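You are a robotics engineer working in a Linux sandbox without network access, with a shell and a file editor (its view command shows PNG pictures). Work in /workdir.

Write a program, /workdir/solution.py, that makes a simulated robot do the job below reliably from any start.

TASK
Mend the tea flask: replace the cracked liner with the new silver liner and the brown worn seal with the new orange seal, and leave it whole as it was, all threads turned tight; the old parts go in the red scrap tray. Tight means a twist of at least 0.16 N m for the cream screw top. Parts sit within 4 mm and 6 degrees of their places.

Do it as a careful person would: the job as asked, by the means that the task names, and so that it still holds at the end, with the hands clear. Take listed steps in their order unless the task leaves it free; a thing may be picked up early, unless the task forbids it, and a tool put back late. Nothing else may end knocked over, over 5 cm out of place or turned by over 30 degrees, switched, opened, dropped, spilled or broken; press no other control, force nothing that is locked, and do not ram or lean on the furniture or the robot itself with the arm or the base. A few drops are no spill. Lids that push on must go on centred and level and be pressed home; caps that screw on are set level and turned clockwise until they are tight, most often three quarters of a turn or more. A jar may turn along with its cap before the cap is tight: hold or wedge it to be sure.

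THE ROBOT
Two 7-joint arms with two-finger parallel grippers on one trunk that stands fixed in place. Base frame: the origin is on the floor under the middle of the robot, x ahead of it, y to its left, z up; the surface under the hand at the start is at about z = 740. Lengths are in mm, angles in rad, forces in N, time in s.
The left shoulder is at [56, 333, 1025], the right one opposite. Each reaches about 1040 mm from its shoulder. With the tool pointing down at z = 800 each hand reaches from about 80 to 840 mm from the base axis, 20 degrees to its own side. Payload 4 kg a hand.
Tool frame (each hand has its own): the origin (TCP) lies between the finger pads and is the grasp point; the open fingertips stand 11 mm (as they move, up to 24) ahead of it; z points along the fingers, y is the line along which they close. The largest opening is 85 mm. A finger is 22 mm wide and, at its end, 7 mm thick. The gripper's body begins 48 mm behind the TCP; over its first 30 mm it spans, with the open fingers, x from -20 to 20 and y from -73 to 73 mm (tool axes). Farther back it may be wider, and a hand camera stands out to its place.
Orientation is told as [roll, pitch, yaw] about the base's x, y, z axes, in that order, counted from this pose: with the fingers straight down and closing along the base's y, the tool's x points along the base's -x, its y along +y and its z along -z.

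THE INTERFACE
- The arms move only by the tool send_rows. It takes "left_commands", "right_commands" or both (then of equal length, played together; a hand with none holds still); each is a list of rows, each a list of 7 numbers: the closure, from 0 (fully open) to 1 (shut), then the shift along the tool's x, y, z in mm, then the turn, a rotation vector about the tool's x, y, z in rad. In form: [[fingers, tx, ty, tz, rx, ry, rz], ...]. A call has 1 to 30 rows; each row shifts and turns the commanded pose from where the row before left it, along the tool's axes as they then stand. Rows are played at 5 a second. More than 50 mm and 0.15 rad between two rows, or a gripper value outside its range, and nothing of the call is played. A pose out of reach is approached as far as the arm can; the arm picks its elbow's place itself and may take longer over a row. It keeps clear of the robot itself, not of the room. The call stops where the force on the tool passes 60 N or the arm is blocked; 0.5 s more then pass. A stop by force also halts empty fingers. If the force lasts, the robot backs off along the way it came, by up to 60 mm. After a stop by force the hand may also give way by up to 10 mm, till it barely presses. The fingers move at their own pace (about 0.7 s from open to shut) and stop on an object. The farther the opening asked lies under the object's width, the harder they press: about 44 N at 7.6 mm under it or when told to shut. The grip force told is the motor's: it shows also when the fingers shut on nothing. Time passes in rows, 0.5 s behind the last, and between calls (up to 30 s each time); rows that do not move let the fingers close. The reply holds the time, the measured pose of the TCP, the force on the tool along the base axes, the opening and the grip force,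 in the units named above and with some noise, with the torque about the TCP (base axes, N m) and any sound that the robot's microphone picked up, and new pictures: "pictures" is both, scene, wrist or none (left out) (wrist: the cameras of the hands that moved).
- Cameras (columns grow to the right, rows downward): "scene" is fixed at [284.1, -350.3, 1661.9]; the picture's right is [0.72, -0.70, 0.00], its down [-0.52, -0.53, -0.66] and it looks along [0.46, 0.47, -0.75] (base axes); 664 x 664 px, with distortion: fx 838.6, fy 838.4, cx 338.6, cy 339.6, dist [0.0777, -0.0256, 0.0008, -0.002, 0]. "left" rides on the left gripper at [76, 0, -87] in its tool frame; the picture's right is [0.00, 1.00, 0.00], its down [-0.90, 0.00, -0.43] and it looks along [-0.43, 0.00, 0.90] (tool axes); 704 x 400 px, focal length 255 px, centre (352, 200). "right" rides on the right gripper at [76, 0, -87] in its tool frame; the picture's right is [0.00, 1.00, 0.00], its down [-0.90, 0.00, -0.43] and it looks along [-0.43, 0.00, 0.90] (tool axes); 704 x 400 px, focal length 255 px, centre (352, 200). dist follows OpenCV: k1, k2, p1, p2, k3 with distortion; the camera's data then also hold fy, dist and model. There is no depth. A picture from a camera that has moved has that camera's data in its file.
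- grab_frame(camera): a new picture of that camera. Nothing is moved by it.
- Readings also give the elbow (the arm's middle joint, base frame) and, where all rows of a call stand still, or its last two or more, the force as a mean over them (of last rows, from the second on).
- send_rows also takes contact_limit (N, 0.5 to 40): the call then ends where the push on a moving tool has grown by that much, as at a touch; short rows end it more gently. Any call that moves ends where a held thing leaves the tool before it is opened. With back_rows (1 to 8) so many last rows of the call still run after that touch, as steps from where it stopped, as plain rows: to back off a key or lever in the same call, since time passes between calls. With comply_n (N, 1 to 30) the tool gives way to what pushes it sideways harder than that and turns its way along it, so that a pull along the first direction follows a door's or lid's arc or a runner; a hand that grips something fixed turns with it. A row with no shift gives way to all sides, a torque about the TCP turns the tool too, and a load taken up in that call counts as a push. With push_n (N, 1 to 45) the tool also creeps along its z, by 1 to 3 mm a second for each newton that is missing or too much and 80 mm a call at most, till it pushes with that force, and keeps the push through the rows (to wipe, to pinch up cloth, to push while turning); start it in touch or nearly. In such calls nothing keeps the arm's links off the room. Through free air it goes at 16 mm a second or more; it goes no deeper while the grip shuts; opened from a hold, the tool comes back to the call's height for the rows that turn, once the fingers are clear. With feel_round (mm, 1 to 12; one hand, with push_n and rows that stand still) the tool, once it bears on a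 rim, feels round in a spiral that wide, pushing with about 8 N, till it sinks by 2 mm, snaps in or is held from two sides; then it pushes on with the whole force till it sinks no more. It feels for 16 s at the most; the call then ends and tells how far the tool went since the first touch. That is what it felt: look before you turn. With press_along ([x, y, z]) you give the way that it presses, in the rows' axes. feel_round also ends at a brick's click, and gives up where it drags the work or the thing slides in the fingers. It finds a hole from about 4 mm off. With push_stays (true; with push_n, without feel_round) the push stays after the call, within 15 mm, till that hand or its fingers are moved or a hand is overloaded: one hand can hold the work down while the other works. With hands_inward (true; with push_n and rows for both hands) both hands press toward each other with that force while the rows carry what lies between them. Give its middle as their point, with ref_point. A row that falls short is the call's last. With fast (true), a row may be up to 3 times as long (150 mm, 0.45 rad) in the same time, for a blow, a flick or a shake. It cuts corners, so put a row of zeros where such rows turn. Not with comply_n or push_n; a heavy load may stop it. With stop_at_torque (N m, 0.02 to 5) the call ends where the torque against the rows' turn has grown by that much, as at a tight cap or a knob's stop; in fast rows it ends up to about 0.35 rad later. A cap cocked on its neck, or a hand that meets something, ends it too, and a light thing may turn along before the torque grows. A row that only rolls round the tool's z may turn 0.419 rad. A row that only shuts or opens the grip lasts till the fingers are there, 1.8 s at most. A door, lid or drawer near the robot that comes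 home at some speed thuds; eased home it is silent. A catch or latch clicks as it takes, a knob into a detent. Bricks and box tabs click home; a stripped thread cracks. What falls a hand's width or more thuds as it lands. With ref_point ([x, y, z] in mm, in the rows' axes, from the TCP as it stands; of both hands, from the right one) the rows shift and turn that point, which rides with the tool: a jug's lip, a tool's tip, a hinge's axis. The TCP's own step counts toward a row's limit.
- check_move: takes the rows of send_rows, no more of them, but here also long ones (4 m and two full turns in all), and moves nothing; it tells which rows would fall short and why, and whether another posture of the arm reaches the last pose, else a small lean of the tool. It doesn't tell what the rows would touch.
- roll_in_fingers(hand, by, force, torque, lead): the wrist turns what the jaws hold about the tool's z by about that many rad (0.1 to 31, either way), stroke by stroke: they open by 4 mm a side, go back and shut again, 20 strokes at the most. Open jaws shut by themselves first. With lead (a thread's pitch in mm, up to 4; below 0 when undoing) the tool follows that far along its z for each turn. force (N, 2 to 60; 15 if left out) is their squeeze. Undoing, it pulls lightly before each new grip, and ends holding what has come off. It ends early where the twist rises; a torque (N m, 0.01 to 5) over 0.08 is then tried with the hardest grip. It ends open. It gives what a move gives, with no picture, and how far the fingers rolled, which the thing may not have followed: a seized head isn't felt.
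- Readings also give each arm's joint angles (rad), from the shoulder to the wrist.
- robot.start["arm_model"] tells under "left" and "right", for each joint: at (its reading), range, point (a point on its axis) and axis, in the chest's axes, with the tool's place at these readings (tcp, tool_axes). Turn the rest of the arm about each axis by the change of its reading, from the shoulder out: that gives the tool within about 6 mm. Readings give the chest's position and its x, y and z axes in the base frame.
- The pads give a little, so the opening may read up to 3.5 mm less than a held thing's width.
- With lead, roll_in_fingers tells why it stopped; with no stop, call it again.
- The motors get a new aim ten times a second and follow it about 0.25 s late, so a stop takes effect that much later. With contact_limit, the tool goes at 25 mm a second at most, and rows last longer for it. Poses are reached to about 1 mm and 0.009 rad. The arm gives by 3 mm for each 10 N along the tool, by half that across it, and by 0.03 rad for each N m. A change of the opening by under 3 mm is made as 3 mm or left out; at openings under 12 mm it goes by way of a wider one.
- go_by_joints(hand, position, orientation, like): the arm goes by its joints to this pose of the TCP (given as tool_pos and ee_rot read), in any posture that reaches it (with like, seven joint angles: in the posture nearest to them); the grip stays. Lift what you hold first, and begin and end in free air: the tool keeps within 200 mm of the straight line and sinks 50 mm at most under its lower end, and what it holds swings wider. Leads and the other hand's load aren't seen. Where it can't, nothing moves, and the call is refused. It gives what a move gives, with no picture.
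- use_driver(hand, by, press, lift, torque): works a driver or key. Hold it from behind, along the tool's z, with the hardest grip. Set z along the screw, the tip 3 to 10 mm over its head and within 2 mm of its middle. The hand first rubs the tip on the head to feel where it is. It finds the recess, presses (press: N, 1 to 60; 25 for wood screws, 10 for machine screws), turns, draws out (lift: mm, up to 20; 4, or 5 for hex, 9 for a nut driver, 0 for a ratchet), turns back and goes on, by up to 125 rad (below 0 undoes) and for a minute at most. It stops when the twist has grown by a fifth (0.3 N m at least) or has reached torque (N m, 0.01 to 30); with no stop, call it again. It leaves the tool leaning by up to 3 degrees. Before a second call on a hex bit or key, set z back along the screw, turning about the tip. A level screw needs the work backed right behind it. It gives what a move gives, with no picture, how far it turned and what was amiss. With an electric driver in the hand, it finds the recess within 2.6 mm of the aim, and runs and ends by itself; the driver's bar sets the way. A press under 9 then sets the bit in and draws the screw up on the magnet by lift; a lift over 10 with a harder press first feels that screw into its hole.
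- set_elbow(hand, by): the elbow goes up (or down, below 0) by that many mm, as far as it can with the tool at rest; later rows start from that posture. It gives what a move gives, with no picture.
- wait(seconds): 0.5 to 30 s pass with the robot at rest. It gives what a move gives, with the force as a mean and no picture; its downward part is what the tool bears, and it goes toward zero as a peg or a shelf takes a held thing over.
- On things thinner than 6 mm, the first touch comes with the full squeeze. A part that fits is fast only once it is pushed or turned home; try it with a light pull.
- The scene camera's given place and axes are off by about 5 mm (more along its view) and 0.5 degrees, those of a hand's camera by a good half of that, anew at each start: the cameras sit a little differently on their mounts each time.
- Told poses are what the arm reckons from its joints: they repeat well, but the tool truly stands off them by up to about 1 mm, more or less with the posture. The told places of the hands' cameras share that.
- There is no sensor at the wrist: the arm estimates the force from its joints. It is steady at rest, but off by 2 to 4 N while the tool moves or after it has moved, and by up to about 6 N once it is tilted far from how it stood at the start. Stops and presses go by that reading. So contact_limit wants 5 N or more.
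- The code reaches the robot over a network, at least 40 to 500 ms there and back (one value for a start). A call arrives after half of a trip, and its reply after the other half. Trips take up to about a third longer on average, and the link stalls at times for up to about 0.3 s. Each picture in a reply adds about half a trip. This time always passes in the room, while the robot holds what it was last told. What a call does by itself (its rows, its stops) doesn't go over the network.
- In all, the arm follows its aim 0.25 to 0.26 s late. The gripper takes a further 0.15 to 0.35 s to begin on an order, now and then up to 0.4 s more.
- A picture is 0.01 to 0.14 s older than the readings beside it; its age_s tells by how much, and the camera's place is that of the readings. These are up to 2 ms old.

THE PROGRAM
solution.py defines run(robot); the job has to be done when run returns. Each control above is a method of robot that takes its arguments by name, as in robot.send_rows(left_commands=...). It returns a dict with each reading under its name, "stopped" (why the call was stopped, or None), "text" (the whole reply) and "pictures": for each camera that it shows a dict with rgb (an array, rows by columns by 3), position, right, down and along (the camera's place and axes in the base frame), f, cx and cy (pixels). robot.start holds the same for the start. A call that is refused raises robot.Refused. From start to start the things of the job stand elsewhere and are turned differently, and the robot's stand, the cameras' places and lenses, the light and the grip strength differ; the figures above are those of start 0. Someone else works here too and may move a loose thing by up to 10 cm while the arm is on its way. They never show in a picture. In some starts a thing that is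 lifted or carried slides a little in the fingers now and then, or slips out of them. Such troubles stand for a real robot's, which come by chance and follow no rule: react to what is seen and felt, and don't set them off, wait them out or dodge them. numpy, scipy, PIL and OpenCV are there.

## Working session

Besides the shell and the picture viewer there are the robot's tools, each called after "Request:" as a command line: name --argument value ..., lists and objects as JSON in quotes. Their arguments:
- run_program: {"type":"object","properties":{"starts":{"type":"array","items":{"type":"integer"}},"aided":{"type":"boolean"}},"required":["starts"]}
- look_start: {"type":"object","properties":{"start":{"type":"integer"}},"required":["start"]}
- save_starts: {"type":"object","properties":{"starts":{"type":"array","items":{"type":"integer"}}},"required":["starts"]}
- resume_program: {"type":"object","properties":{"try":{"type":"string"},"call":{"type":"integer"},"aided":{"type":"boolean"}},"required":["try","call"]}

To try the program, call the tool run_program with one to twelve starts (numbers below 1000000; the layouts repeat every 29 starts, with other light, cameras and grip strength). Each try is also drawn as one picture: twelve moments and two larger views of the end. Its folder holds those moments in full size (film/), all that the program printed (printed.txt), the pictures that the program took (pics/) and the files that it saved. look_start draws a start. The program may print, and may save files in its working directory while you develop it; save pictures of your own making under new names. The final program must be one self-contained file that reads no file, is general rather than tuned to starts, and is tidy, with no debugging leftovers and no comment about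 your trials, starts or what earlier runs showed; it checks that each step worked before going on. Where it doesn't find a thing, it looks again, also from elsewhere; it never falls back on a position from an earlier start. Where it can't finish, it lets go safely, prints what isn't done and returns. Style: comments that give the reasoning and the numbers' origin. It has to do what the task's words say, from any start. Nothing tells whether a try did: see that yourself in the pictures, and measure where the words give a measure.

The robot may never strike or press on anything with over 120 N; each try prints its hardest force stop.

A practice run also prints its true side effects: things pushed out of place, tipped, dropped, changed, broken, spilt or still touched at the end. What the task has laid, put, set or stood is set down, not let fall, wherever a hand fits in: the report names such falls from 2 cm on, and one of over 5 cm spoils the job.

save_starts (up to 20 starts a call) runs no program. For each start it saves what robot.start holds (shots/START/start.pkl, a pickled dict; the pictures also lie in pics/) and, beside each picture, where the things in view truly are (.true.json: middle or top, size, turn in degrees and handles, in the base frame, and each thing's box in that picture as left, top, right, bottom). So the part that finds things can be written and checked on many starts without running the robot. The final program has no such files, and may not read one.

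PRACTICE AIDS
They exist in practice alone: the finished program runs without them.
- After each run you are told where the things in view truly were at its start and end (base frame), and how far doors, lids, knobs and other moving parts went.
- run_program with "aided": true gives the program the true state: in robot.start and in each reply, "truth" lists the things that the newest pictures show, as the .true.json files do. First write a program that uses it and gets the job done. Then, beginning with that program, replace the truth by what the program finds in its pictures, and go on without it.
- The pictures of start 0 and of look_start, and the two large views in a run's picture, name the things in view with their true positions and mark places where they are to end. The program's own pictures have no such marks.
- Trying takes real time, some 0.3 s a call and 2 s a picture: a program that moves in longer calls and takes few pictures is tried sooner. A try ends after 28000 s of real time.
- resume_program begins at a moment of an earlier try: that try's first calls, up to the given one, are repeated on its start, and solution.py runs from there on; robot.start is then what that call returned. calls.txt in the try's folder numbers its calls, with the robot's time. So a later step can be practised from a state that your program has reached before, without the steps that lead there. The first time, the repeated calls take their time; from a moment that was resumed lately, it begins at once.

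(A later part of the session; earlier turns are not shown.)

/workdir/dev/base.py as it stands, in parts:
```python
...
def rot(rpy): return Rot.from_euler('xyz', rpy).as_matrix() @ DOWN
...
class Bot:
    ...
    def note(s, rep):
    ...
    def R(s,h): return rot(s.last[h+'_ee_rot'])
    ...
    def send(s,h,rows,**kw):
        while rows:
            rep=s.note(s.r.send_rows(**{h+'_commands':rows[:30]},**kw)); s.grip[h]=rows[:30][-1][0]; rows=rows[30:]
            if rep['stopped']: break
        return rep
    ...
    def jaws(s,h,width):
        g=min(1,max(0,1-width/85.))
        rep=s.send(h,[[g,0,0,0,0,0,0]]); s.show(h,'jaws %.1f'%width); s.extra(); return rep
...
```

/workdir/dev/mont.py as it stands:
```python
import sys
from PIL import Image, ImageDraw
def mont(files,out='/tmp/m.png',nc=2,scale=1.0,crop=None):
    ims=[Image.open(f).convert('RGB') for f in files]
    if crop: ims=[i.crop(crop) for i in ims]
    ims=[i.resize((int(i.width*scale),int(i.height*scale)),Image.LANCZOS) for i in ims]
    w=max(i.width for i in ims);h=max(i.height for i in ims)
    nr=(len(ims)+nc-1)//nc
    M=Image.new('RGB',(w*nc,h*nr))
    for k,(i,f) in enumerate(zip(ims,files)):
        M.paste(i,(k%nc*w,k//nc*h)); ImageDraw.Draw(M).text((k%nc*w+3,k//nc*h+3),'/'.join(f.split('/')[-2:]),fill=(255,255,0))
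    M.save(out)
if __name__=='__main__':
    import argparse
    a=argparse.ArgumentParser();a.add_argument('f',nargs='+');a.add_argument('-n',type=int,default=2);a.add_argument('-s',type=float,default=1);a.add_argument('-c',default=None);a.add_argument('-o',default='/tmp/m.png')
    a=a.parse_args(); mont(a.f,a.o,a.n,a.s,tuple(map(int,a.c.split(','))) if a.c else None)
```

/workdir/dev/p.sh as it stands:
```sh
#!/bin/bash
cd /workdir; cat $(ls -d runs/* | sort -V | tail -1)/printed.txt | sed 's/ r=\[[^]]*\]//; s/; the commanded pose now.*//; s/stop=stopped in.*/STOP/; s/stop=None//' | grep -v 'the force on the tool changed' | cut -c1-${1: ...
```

Request:
resume_program --try "022_start0" --call 180 --aided true

```text
start 0: the program ran to its end; ended at 452 s after 46 calls; force stops 0; side effects: fl shoulder is still touched; fl jacket is still touched; picture: runs/023_start0/film.png
truly, at the start (base frame, mm): teal tea flask middle [668.0, 236.0, 811.0], turned -89.0 degrees; new silver liner middle [636.0, 442.0, 829.0], turned 170.0 degrees; new orange seal middle [703.0, 546.0, 756.0], turned -133.0 degrees; teal flask cup middle [668.0, 260.0, 947.0], turned -89.0 degrees; cream screw top middle [668.0, 260.0, 903.0], turned -89.0 degrees; scrap top [699.0, -73.0, 753.0], turned -92.0 degrees
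truly, at the end (base frame, mm): teal tea flask middle [429.0, 53.0, 803.0], turned -101.0 degrees; teal flask cup middle [370.0, 419.0, 763.0], turned -44.0 degrees; cream screw top middle [431.0, 77.0, 895.0], turned 20.0 degrees; black stopper middle [430.0, 77.0, 935.0], turned 20.0 degrees; cracked liner middle [640.0, 131.0, 829.0], turned -90.0 degrees; brown worn seal middle [658.0, -47.0, 760.0], turned -87.0 degrees; scrap top [699.0, -74.0, 753.0], turned -92.0 degrees; red scrap tray middle [699.0, -74.0, 764.0], turned -92.0 degrees; grey painted board middle [712.0, 231.0, 744.0], turned -92.0 degrees
 -4.6] RT 0.16 top 41.0 [422.0, 80.0, 895.0] body -92.0 []
1 9 yaw 3.065 Tz 0.37 F [-0.1, -0.5, 1.8] RF [-1.5, -0.2, -5.0] RT 0.01 top 39.0 [422.0, 80.0, 895.0] body -92.0 []
1 10 yaw 3.037 Tz 0.12 F [0.2, -4.0, 1.1] RF [-1.9, -0.4, -4.2] RT 0.09 top 37.0 [422.0, 80.0, 895.0] body -92.0 []
1 11 yaw 3.009 Tz 0.42 F [-1.0, -2.3, 1.0] RF [-1.8, -1.1, -4.4] RT 0.03 top 36.0 [422.0, 80.0, 895.0] body -92.0 []
1 12 yaw 2.979 Tz 0.26 F [0.6, -1.6, 0.8] RF [-1.3, -0.9, -3.9] RT 0.21 top 34.0 [422.0, 80.0, 895.0] body -92.0 []
1 13 yaw 2.950 Tz 0.4 F [0.5, -0.9, 1.7] RF [-0.9, -0.5, -5.1] RT 0.09 top 32.0 [422.0, 80.0, 895.0] body -92.0 []
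1 14 yaw 2.915 Tz 0.3 F [1.6, -2.5, 1.2] RF [-1.5, -1.5, -4.2] RT 0.07 top 30.0 [422.0, 80.0, 895.0] body -92.0 []
1 15 yaw 2.892 Tz 0.58 F [1.0, -2.7, 2.8] RF [-2.7, -2.1, -5.6] RT -0.1 top 29.0 [422.0, 80.0, 895.0] body -92.0 []
1 16 yaw 2.871 Tz 0.85 F [2.2, -1.5, 0.2] RF [-5.6, -1.8, -4.1] RT -0.42 top 28.0 [423.0, 80.0, 895.0] body -93.0 []
1 17 yaw 2.846 Tz 1.07 F [2.5, -0.1, 0.1] RF [-4.8, -2.9, -3.8] RT -0.16 top 26.0 [424.0, 80.0, 895.0] body -95.0 []
1 18 yaw 2.819 Tz 1.06 F [3.9, -2.2, 1.2] RF [-4.7, -2.6, -3.9] RT -0.07 top 26.0 [424.0, 80.0, 895.0] body -95.0 []
1 19 yaw 2.793 Tz 1.05 F [1.7, -1.7, 3.7] RF [-4.6, -2.7, -3.9] RT -0.17 top 26.0 [425.0, 80.0, 895.0] body -96.0 []
1 20 yaw 2.761 Tz 0.84 F [2.2, -0.7, 0.9] RF [-4.2, -2.5, -3.5] RT -0.09 top 26.0 [425.0, 80.0, 895.0] body -96.0 []
1 21 yaw 2.725 Tz 0.75 F [1.0, 0.6, 1.4] RF [-5.1, -2.4, -4.1] RT -0.35 top 25.0 [426.0, 79.0, 895.0] body -96.0 []
1 22 yaw 2.693 Tz 0.79 F [0.2, 0.4, 0.4] RF [-4.7, -2.6, -4.4] RT -0.47 top 25.0 [426.0, 79.0, 895.0] body -96.0 []
1 23 yaw 2.662 Tz 0.81 F [2.0, 0.0, 0.1] RF [-3.9, -3.6, -3.3] RT -0.35 top 25.0 [427.0, 78.0, 895.0] body -96.0 []
1 24 yaw 2.636 Tz 0.94 F [1.5, 0.9, 2.5] RF [-4.4, -3.9, -3.2] RT -0.44 top 24.0 [428.0, 78.0, 895.0] body -97.0 []
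1 25 yaw 2.607 Tz 1.0 F [2.0, 0.4, 1.2] RF [-5.5, -4.6, -3.0] RT -0.47 top 24.0 [429.0, 78.0, 895.0] body -98.0 []
1 26 yaw 2.586 Tz 1.05 F [2.2, 1.6, 2.6] RF [-6.3, -4.4, -2.4] RT -0.53 top 23.0 [429.0, 77.0, 895.0] body -98.0 []
1 27 yaw 2.553 Tz 1.25 F [3.8, 1.6, 3.1] RF [-7.4, -4.4, -2.6] RT -0.68 top 22.0 [429.0, 77.0, 895.0] body -99.0 []
1 28 yaw 2.529 Tz 1.32 F [3.1, 2.5, 2.5] RF [-8.5, -5.8, -2.3] RT -0.67 top 21.0 [430.0, 77.0, 895.0] body -100.0 []
1 29 yaw 2.494 Tz 1.18 F [2.9, 1.7, 2.8] RF [-7.5, -5.1, -3.2] RT -0.53 top 20.0 [431.0, 77.0, 895.0] body -101.0 []
```

```bash
cd /workdir; dev/p.sh 250 | head -32
```

```text
{'name': 'cream screw top', 'centre': [422.0, 81.0, 895.0], 'size': [101.0, 101.0, 85.0], 'yaw': 30.0, 'tilt': 0, 'foot_top_z': [852.0, 937.0]}
like [ 0.6   0.35  0.    1.58  0.    1.21 -0.46]
[378.7] posture left p=[422.5, 79.8, 999.8] F=[0.4, 0.8, 0.3] T=[-0.49, -0.03, 0.11] w=80.9 g=0.0 
   q [0.595, 0.356, -0.007, 1.573, 0.002, 1.216, -0.463]
[380.0] go left p=[422.2, 80.2, 921.0] F=[0.0, -1.7, 2.0] T=[-0.17, -0.01, 0.34] w=80.9 g=0.0 
{'name': 'cream screw top', 'centre': [422.0, 81.0, 895.0], 'size': [101.0, 101.0, 85.0], 'yaw': 35.0, 'tilt': 0, 'foot_top_z': [852.0, 937.0]}
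[382.3] jaws 0.0 left p=[422.2, 80.6, 921.2] F=[0.4, -1.8, 1.6] T=[-0.14, 0.11, 0.29] w=66.0 g=43.9 
-1 0 yaw 3.018 Tz 0.13 F [-0.6, 0.3, 1.8] RF [1.5, 0.4, -3.4] RT 0.15 top 36.0 [422.0, 80.0, 895.0] body -92.0 []
-1 1 yaw 3.051 Tz 0.2 F [-1.4, -1.5, 0.4] RF [1.5, 0.3, -3.6] RT 0.13 top 38.0 [422.0, 80.0, 895.0] body -92.0 []
-1 2 yaw 3.080 Tz 0.26 F [-2.5, -1.1, 1.9] RF [1.1, 0.2, -3.9] RT 0.07 top 40.0 [422.0, 80.0, 895.0] body -92.0 []
-1 3 yaw 3.110 Tz 0.19 F [-2.2, -1.3, 0.9] RF [1.4, -0.6, -4.3] RT 0.13 top 41.0 [422.0, 80.0, 895.0] body -92.0 []
-1 4 yaw -3.142 Tz 0.2 F [-1.6, -1.8, 1.3] RF [1.0, -0.4, -4.0] RT 0.16 top 43.0 [422.0, 80.0, 895.0] body -92.0 []
-1 5 yaw -3.108 Tz 0.28 F [-1.7, -1.4, 1.6] RF [1.1, 0.0, -3.6] RT 0.11 top 45.0 [422.0, 80.0, 895.0] body -92.0 []
-1 6 yaw -3.077 Tz 0.17 F [-1.2, -0.8, 1.1] RF [1.1, 0.2, -3.8] RT 0.16 top 47.0 [422.0, 80.0, 895.0] body -92.0 []
-1 7 yaw -3.044 Tz 0.2 F [-1.1, -2.3, 1.8] RF [0.5, -0.1, -3.1] RT 0.1 top 49.0 [422.0, 80.0, 895.0] body -92.0 []
-1 8 yaw -3.021 Tz 0.15 F [-0.2, -1.3, 1.4] RF [1.0, -0.8, -3.0] RT 0.18 top 50.0 [422.0, 80.0, 895.0] body -92.0 []
-1 9 yaw -2.987 Tz 0.22 F [-0.3, -0.6, 1.4] RF [0.6, -1.0, -3.7] RT 0.15 top 52.0 [422.0, 80.0, 895.0] body -92.0 []
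-1 10 yaw -2.957 Tz 0.27 F [-3.1, 1.5, 4.0] RF [0.9, -1.1, -3.9] RT 0.13 top 54.0 [422.0, 80.0, 895.0] body -92.0 []
-1 11 yaw -2.919 Tz 0.37 F [-1.5, 1.0, 2.1] RF [0.4, -0.6, -4.5] RT 0.02 top 56.0 [422.0, 80.0, 895.0] body -92.0 []
1 0 yaw -2.951 Tz 0.27 F [-0.9, 0.4, 1.0] RF [-0.4, 0.0, -3.7] RT 0.0 top 54.0 [422.0, 80.0, 895.0] body -92.0 []
1 1 yaw -2.981 Tz 0.35 F [-0.6, 1.5, 1.8] RF [-0.6, -0.3, -4.3] RT -0.09 top 52.0 [422.0, 80.0, 895.0] body -92.0 []
1 2 yaw -3.013 Tz 0.29 F [1.1, -0.5, 1.1] RF [-0.6, -0.1, -4.5] RT 0.01 top 51.0 [422.0, 80.0, 895.0] body -92.0 []
1 3 yaw -3.037 Tz 0.22 F [1.2, -1.5, -0.1] RF [-0.9, 0.3, -4.5] RT 0.02 top 49.0 [422.0, 80.0, 895.0] body -92.0 []
1 4 yaw -3.070 Tz 0.33 F [0.0, -1.6, 0.3] RF [-1.3, 0.6, -4.3] RT -0.04 top 47.0 [422.0, 80.0, 895.0] body -92.0 []
1 5 yaw -3.103 Tz 0.39 F [-0.1, -1.0, 1.7] RF [-0.9, -0.3, -5.0] RT 0.08 top 45.0 [422.0, 80.0, 895.0] body -92.0 []
1 6 yaw -3.129 Tz 0.36 F [0.3, -1.4, 1.5] RF [-1.1, 0.7, -4.0] RT 0.13 top 44.0 [422.0, 80.0, 895.0] body -92.0 []
1 7 yaw 3.122 Tz 0.41 F [1.4, 0.0, 3.2] RF [-1.0, 0.0, -5.2] RT 0.07 top 42.0 [422.0, 80.0, 895.0] body -92.0 []
1 8 yaw 3.095 Tz 0.25 F [1.5, -1.5, 1.4] RF [-1.0, 0.3, -4.6] RT 0.16 top 41.0 [422.0, 80.0, 895.0] body -92.0 []
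1 9 yaw 3.065 Tz 0.37 F [-0.1, -0.5, 1.8] RF [-1.5, -0.2, -5.0] RT 0.01 top 39.0 [422.0, 80.0, 895.0] body -92.0 []
1 10 yaw 3.037 Tz 0.12 F [0.2, -4.0, 1.1] RF [-1.9, -0.4, -4.2] RT 0.09 top 37.0 [422.0, 80.0, 895.0] body -92.0 []
1 11 yaw 3.009 Tz 0.42 F [-1.0, -2.3, 1.0] RF [-1.8, -1.1, -4.4] RT 0.03 top 36.0 [422.0, 80.0, 895.0] body -92.0 []
1 12 yaw 2.979 Tz 0.26 F [0.6, -1.6, 0.8] RF [-1.3, -0.9, -3.9] RT 0.21 top 34.0 [422.0, 80.0, 895.0] body -92.0 []
```

```bash
cd /workdir; tail -48 runs/023_start0/calls.txt | awk '{print $1,$2}' | tr '\n' ';'; cat > solution.py <<'EOF'
import sys, os
sys.path.insert(0,'/workdir/dev')
from base import *
from kin import *
def run(robot):
    b=Bot(robot)
    def rep(tag):
        r=b.last
        t=b.truth
        print(tag,'yaw %.3f'%r['left_ee_rot'][2],'Tz',r['left_ft_torque'][2],'F',r['left_contact_force'],'RF',r['right_contact_force'],'RT',r['right_ft_torque'][2],'top',t['cream screw top']['yaw'],t['cream screw top']['centre'],'body',t['teal tea flask']['yaw'],[l for l in r['text'].split('\n') if 'heard' in l])
    rep('start')
    b.jaws('left',85); rep('open')
    for i in range(3):
        b.note(robot.wait(seconds=5)); rep('wait')
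    b.jaws('left',0); rep('shut')
    for sgn,n in((-1,12),):
      for i in range(n):
        b.send('left',[[1,0,0,0,0,0,sgn*0.015]]+[[1,0,0,0,0,0,0]]*4); rep('%d %d'%(sgn,i))
EOF
```

```text
179 355.0;180 369.0;181 378.7;182 380.0;183 380.1;184 382.3;185 384.0;186 385.6;187 387.2;188 388.9;189 390.5;190 392.2;191 393.8;192 395.4;193 397.1;194 398.7;195 400.4;196 402.0;197 403.6;198 405.3;199 406.9;200 408.6;201 410.2;202 411.9;203 413.5;204 415.2;205 416.8;206 418.4;207 420.1;208 421.7;209 423.4;210 425.0;211 426.6;212 428.3;213 429.9;214 431.6;215 433.2;216 435.0;217 436.7;218 438.3;219 440.0;220 441.6;221 443.3;222 444.9;223 446.6;224 448.3;225 449.9;226 451.6;
```

Request:
resume_program --try "023_start0" --call 215 --aided true

```text
start 0: the program ran to its end; ended at 473 s after 17 calls; force stops 0; side effects: fl shoulder is still touched; fl jacket is still touched; picture: runs/024_start0/film.png
truly, at the start (base frame, mm): teal tea flask middle [668.0, 236.0, 811.0], turned -89.0 degrees; new silver liner middle [636.0, 442.0, 829.0], turned 170.0 degrees; new orange seal middle [703.0, 546.0, 756.0], turned -133.0 degrees; teal flask cup middle [668.0, 260.0, 947.0], turned -89.0 degrees; cream screw top middle [668.0, 260.0, 903.0], turned -89.0 degrees; scrap top [699.0, -73.0, 753.0], turned -92.0 degrees
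truly, at the end (base frame, mm): teal tea flask middle [423.0, 56.0, 803.0], turned -93.0 degrees; teal flask cup middle [370.0, 419.0, 763.0], turned -44.0 degrees; cream screw top middle [424.0, 80.0, 895.0], turned 37.0 degrees; black stopper middle [424.0, 79.0, 934.0], turned 37.0 degrees; cracked liner middle [640.0, 131.0, 829.0], turned -90.0 degrees; brown worn seal middle [658.0, -47.0, 760.0], turned -87.0 degrees; scrap top [699.0, -74.0, 753.0], turned -92.0 degrees; red scrap tray middle [699.0, -74.0, 764.0], turned -92.0 degrees; grey painted board middle [712.0, 231.0, 744.0], turned -92.0 degrees
start yaw 2.818 Tz 1.06 F [3.9, -2.2, 1.2] RF [-4.7, -2.6, -3.9] RT -0.07 top 26.0 [424.0, 80.0, 895.0] body -95.0 []
[434.4] jaws 85.0 left p=[422.0, 80.3, 920.7] r=[-0.004, 0.004, 2.793] F=[-2.0, -1.2, 1.7] T=[-0.16, -0.32, 0.1] w=85.2 g=0.1 stop=None
open yaw 2.793 Tz 0.1 F [-2.0, -1.2, 1.7] RF [-0.8, -0.4, -2.6] RT 0.15 top 27.0 [425.0, 80.0, 895.0] body -94.0 []
wait yaw 2.793 Tz 0.1 F [-1.9, -1.1, 1.7] RF [-0.6, -0.7, -2.4] RT 0.12 top 27.0 [425.0, 80.0, 895.0] body -94.0 []
wait yaw 2.793 Tz 0.09 F [-2.0, -1.1, 1.7] RF [-0.6, -0.6, -2.5] RT 0.15 top 27.0 [425.0, 80.0, 895.0] body -94.0 []
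wait yaw 2.793 Tz 0.1 F [-1.9, -1.1, 1.6] RF [-0.8, -0.6, -2.4] RT 0.14 top 27.0 [424.0, 80.0, 895.0] body -94.0 []
[453.5] jaws 0.0 left p=[422.0, 80.4, 921.1] r=[-0.005, 0.004, 2.793] F=[-0.1, -1.0, 0.8] T=[0.11, -0.33, 0.1] w=66.0 g=43.6 stop=None
shut yaw 2.793 Tz 0.1 F [-0.1, -1.0, 0.8] RF [-1.0, -1.5, -3.0] RT 0.09 top 27.0 [424.0, 80.0, 895.0] body -94.0 []
-1 0 yaw 2.796 Tz -0.19 F [-0.9, 0.3, 1.7] RF [0.4, -1.1, -3.7] RT 0.11 top 27.0 [424.0, 80.0, 895.0] body -94.0 []
-1 1 yaw 2.807 Tz -0.21 F [-2.5, 1.4, 2.3] RF [1.5, -1.8, -3.7] RT 0.19 top 28.0 [424.0, 80.0, 895.0] body -94.0 []
-1 2 yaw 2.831 Tz -0.16 F [-2.1, 0.5, 1.3] RF [1.3, -2.0, -3.6] RT 0.22 top 29.0 [424.0, 80.0, 895.0] body -94.0 []
-1 3 yaw 2.840 Tz -0.15 F [-2.2, 1.8, 2.1] RF [1.6, -2.1, -4.2] RT 0.14 top 30.0 [424.0, 79.0, 895.0] body -94.0 []
-1 4 yaw 2.859 Tz -0.14 F [-0.6, 1.5, 2.2] RF [0.3, -1.9, -4.0] RT -0.02 top 31.0 [424.0, 80.0, 895.0] body -93.0 []
-1 5 yaw 2.869 Tz -0.23 F [0.1, 1.2, 1.5] RF [0.5, -1.7, -4.2] RT 0.08 top 32.0 [424.0, 80.0, 895.0] body -93.0 []
-1 6 yaw 2.883 Tz -0.18 F [-1.0, 1.6, 2.4] RF [0.8, -2.2, -4.2] RT 0.03 top 32.0 [424.0, 79.0, 895.0] body -93.0 []
-1 7 yaw 2.903 Tz -0.08 F [-0.7, 0.1, 1.7] RF [0.5, -2.1, -4.2] RT -0.01 top 33.0 [424.0, 79.0, 895.0] body -93.0 []
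-1 8 yaw 2.913 Tz -0.13 F [-1.6, -1.2, 1.5] RF [0.8, -1.4, -4.0] RT 0.0 top 34.0 [424.0, 80.0, 895.0] body -93.0 []
-1 9 yaw 2.929 Tz -0.14 F [-1.2, -1.1, 2.3] RF [0.9, -1.3, -4.3] RT 0.0 top 35.0 [424.0, 80.0, 895.0] body -93.0 []
-1 10 yaw 2.948 Tz -0.09 F [-1.3, 0.6, 2.7] RF [0.7, -1.6, -4.5] RT -0.06 top 36.0 [424.0, 80.0, 895.0] body -93.0 []
-1 11 yaw 2.960 Tz -0.14 F [-1.1, 1.0, 2.5] RF [1.6, -1.0, -3.5] RT -0.01 top 37.0 [424.0, 80.0, 895.0] body -93.0 []
```

```bash
cd /workdir; dev/p.sh 250 | head -32
```

```text
start yaw 2.818 Tz 1.06 F [3.9, -2.2, 1.2] RF [-4.7, -2.6, -3.9] RT -0.07 top 26.0 [424.0, 80.0, 895.0] body -95.0 []
[434.4] jaws 85.0 left p=[422.0, 80.3, 920.7] F=[-2.0, -1.2, 1.7] T=[-0.16, -0.32, 0.1] w=85.2 g=0.1 
open yaw 2.793 Tz 0.1 F [-2.0, -1.2, 1.7] RF [-0.8, -0.4, -2.6] RT 0.15 top 27.0 [425.0, 80.0, 895.0] body -94.0 []
wait yaw 2.793 Tz 0.1 F [-1.9, -1.1, 1.7] RF [-0.6, -0.7, -2.4] RT 0.12 top 27.0 [425.0, 80.0, 895.0] body -94.0 []
wait yaw 2.793 Tz 0.09 F [-2.0, -1.1, 1.7] RF [-0.6, -0.6, -2.5] RT 0.15 top 27.0 [425.0, 80.0, 895.0] body -94.0 []
wait yaw 2.793 Tz 0.1 F [-1.9, -1.1, 1.6] RF [-0.8, -0.6, -2.4] RT 0.14 top 27.0 [424.0, 80.0, 895.0] body -94.0 []
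[453.5] jaws 0.0 left p=[422.0, 80.4, 921.1] F=[-0.1, -1.0, 0.8] T=[0.11, -0.33, 0.1] w=66.0 g=43.6 
shut yaw 2.793 Tz 0.1 F [-0.1, -1.0, 0.8] RF [-1.0, -1.5, -3.0] RT 0.09 top 27.0 [424.0, 80.0, 895.0] body -94.0 []
-1 0 yaw 2.796 Tz -0.19 F [-0.9, 0.3, 1.7] RF [0.4, -1.1, -3.7] RT 0.11 top 27.0 [424.0, 80.0, 895.0] body -94.0 []
-1 1 yaw 2.807 Tz -0.21 F [-2.5, 1.4, 2.3] RF [1.5, -1.8, -3.7] RT 0.19 top 28.0 [424.0, 80.0, 895.0] body -94.0 []
-1 2 yaw 2.831 Tz -0.16 F [-2.1, 0.5, 1.3] RF [1.3, -2.0, -3.6] RT 0.22 top 29.0 [424.0, 80.0, 895.0] body -94.0 []
-1 3 yaw 2.840 Tz -0.15 F [-2.2, 1.8, 2.1] RF [1.6, -2.1, -4.2] RT 0.14 top 30.0 [424.0, 79.0, 895.0] body -94.0 []
-1 4 yaw 2.859 Tz -0.14 F [-0.6, 1.5, 2.2] RF [0.3, -1.9, -4.0] RT -0.02 top 31.0 [424.0, 80.0, 895.0] body -93.0 []
-1 5 yaw 2.869 Tz -0.23 F [0.1, 1.2, 1.5] RF [0.5, -1.7, -4.2] RT 0.08 top 32.0 [424.0, 80.0, 895.0] body -93.0 []
-1 6 yaw 2.883 Tz -0.18 F [-1.0, 1.6, 2.4] RF [0.8, -2.2, -4.2] RT 0.03 top 32.0 [424.0, 79.0, 895.0] body -93.0 []
-1 7 yaw 2.903 Tz -0.08 F [-0.7, 0.1, 1.7] RF [0.5, -2.1, -4.2] RT -0.01 top 33.0 [424.0, 79.0, 895.0] body -93.0 []
-1 8 yaw 2.913 Tz -0.13 F [-1.6, -1.2, 1.5] RF [0.8, -1.4, -4.0] RT 0.0 top 34.0 [424.0, 80.0, 895.0] body -93.0 []
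-1 9 yaw 2.929 Tz -0.14 F [-1.2, -1.1, 2.3] RF [0.9, -1.3, -4.3] RT 0.0 top 35.0 [424.0, 80.0, 895.0] body -93.0 []
-1 10 yaw 2.948 Tz -0.09 F [-1.3, 0.6, 2.7] RF [0.7, -1.6, -4.5] RT -0.06 top 36.0 [424.0, 80.0, 895.0] body -93.0 []
-1 11 yaw 2.960 Tz -0.14 F [-1.1, 1.0, 2.5] RF [1.6, -1.0, -3.5] RT -0.01 top 37.0 [424.0, 80.0, 895.0] body -93.0 []
```

```bash
cd /workdir; python3 dev/mont.py $(for k in $(seq 0 28); do echo shots/$k/pics/000_left.png; done) -n 5 -s 0.54
```

```text
(no output)
```

View /tmp/m.png

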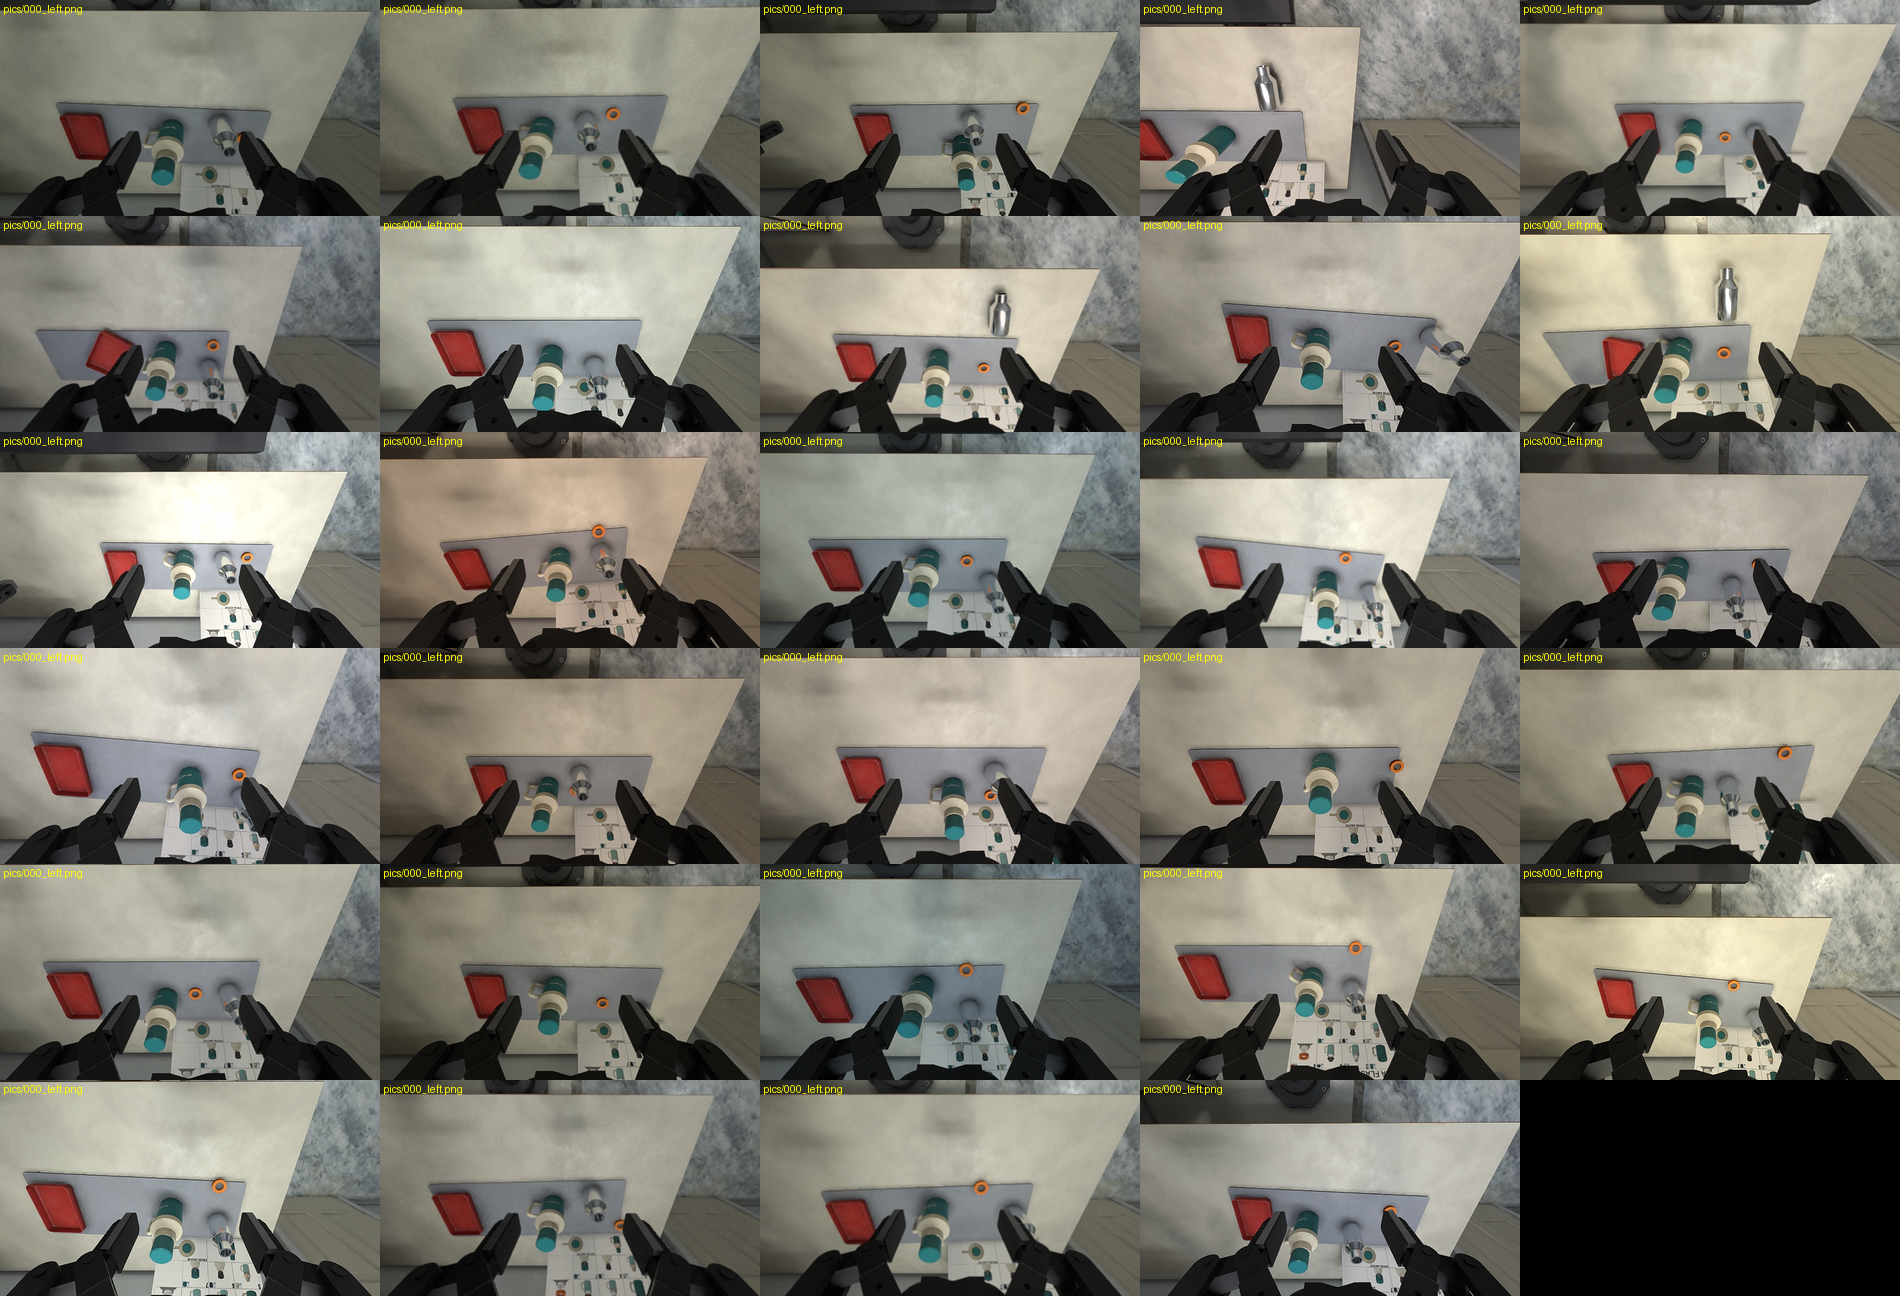

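```bash
cd /workdir; python3 - <<'EOF'
import pickle,numpy as np,sys,glob
sys.path.insert(0,'dev')
from base import *
for k in range(0,29,2):
    st=pickle.load(open(f'shots/{k}/start.pkl','rb'))
    p=st['pictures']['left']; R=rot(st['left_ee_rot']); t=np.array(st['left_tool_pos'])
    print(k,{a:b for a,b in p.items() if a not in('rgb','position','right','down','along')},p['rgb'].shape,R.T@(np.array(p['position'])-t),R.T@np.array(p['along']), st['chest position'])
print(st['arm_model']['left'])
print(sorted(glob.glob('runs/*/*.pkl')).__len__())
EOF
python3 dev/kin.py
```

```text
0 {'f': 254.9, 'cx': 352.0, 'cy': 200.0, 'age_s': 0.12} (400, 704, 3) [ 76.23  -0.23 -86.55] [-0.43 -0.    0.9 ] [-0.0, 0.1, 1024.8]
2 {'f': 254.9, 'cx': 352.0, 'cy': 200.0, 'age_s': 0.025} (400, 704, 3) [ 76.2   -0.17 -86.6 ] [-0.43  0.    0.9 ] [-0.1, -0.0, 1024.8]
4 {'f': 254.9, 'cx': 352.0, 'cy': 200.0, 'age_s': 0.047} (400, 704, 3) [ 76.2   -0.25 -86.4 ] [-0.43  0.    0.9 ] [-0.1, 0.0, 1025.1]
6 {'f': 254.9, 'cx': 352.0, 'cy': 200.0, 'age_s': 0.029} (400, 704, 3) [ 76.43  -0.15 -86.15] [-0.43 -0.    0.9 ] [0.2, -0.0, 1024.9]
8 {'f': 254.9, 'cx': 352.0, 'cy': 200.0, 'age_s': 0.021} (400, 704, 3) [ 76.4   -0.22 -86.4 ] [-0.43  0.    0.9 ] [0.1, -0.1, 1024.8]
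10 {'f': 254.9, 'cx': 352.0, 'cy': 200.0, 'age_s': 0.031} (400, 704, 3) [ 76.33   0.2  -85.95] [-0.43  0.    0.9 ] [-0.1, 0.0, 1024.8]
12 {'f': 254.9, 'cx': 352.0, 'cy': 200.0, 'age_s': 0.088} (400, 704, 3) [ 76.2  -0.2 -86.4] [-0.43 -0.    0.9 ] [0.1, -0.0, 1024.8]
14 {'f': 254.9, 'cx': 352.0, 'cy': 200.0, 'age_s': 0.051} (400, 704, 3) [ 76.3    0.15 -86.2 ] [-0.43 -0.    0.9 ] [-0.1, 0.0, 1024.8]
16 {'f': 254.9, 'cx': 352.0, 'cy': 200.0, 'age_s': 0.03} (400, 704, 3) [ 76.33  -0.07 -86.75] [-0.43  0.    0.9 ] [0.1, -0.0, 1024.9]
18 {'f': 254.9, 'cx': 352.0, 'cy': 200.0, 'age_s': 0.02} (400, 704, 3) [ 76.13   0.2  -86.25] [-0.43 -0.    0.9 ] [0.1, -0.1, 1024.8]
20 {'f': 254.9, 'cx': 352.0, 'cy': 200.0, 'age_s': 0.125} (400, 704, 3) [ 76.54   0.15 -86.53] [-0.43  0.    0.9 ] [-0.0, 0.1, 1025.0]
22 {'f': 254.9, 'cx': 352.0, 'cy': 200.0, 'age_s': 0.084} (400, 704, 3) [ 76.23   0.25 -86.25] [-0.43  0.    0.9 ] [-0.2, -0.1, 1024.8]
24 {'f': 254.9, 'cx': 352.0, 'cy': 200.0, 'age_s': 0.028} (400, 704, 3) [ 76.34  -0.07 -86.33] [-0.43 -0.    0.9 ] [-0.1, -0.1, 1024.9]
26 {'f': 254.9, 'cx': 352.0, 'cy': 200.0, 'age_s': 0.098} (400, 704, 3) [ 76.47   0.05 -86.45] [-0.43 -0.    0.9 ] [0.1, -0.3, 1024.7]
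28 {'f': 254.9, 'cx': 352.0, 'cy': 200.0, 'age_s': 0.042} (400, 704, 3) [ 76.1   -0.25 -86.4 ] [-0.43  0.    0.9 ] [-0.1, -0.1, 1024.9]
{'at': [-0.45745, 0.18291, -0.92101, 1.42698, 0.14539, 1.60239, 2.692], 'range': [[-3.05433, 3.05433], [-2.19911, 2.19911], [-3.05433, 3.05433], [0.03491, 2.53073], [-3.05433, 3.05433], [-2.04204, 2.04204], [-3.05433, 3.05433]], 'point': [[60.0, 330.0, -128.4], [57.6, 334.8, 0.0], [89.1, 357.4, 206.9], [120.7, 368.7, 414.7], [305.4, 272.3, 422.3], [400.7, 226.0, 425.7], [400.7, 225.8, 258.2]], 'axis': [[0.0, 0.0, -1.0], [-0.4417, 0.8971, 0.0], [0.1631, 0.0803, 0.9833], [0.4351, 0.8887, -0.1448], [0.8997, -0.4353, 0.0321], [0.4355, 0.9002, 0.0001], [0.0005, -0.0001, -1.0]], 'slides': [False, False, False, False, False, False, False], 'tcp': [400.7, 225.8, 116.2], 'tool_axes': [[-1.0, 0.0011, -0.0005], [0.0011, 1.0, -0.0001], [0.0005, -0.0001, -1.0]]}
133
left [  59.94  328.69 2069.44] 
 [[-1. -0.  0.]
 [ 0. -1. -0.]
 [ 0. -0.  1.]] 
 [[  60.    330.1   896.4 ]
 [  60.03  335.5  1024.8 ]
 [  59.94  341.84 1235.15]
 [  59.94  335.48 1445.56]
 [  59.96  329.12 1653.95]
 [  59.98  328.96 1759.94]
 [  59.98  328.76 1927.34]] 
 [[ 0.  0. -1.]
 [ 0.  1.  0.]
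 [-0. -0.  1.]
 [ 0.  1.  0.]
 [-0. -0.  1.]
 [ 0.  1.  0.]
 [ 0. -0.  1.]]
right [  60.   -328.56 2069.47] 
 [[-1.  0. -0.]
 [-0. -1. -0.]
 [-0. -0.  1.]] 
 [[  60.   -329.9   896.4 ]
 [  59.95 -335.28 1024.8 ]
 [  60.   -341.66 1235.21]
 [  59.98 -335.25 1445.62]
 [  59.98 -328.88 1654.02]
 [  59.97 -328.72 1759.97]
 [  59.99 -328.54 1927.47]] 
 [[ 0.  0.  1.]
 [-0.  1.  0.]
 [ 0.  0. -1.]
 [-0.  1. -0.]
 [ 0. -0. -1.]
 [-0.  1.  0.]
 [ 0.  0. -1.]]
```

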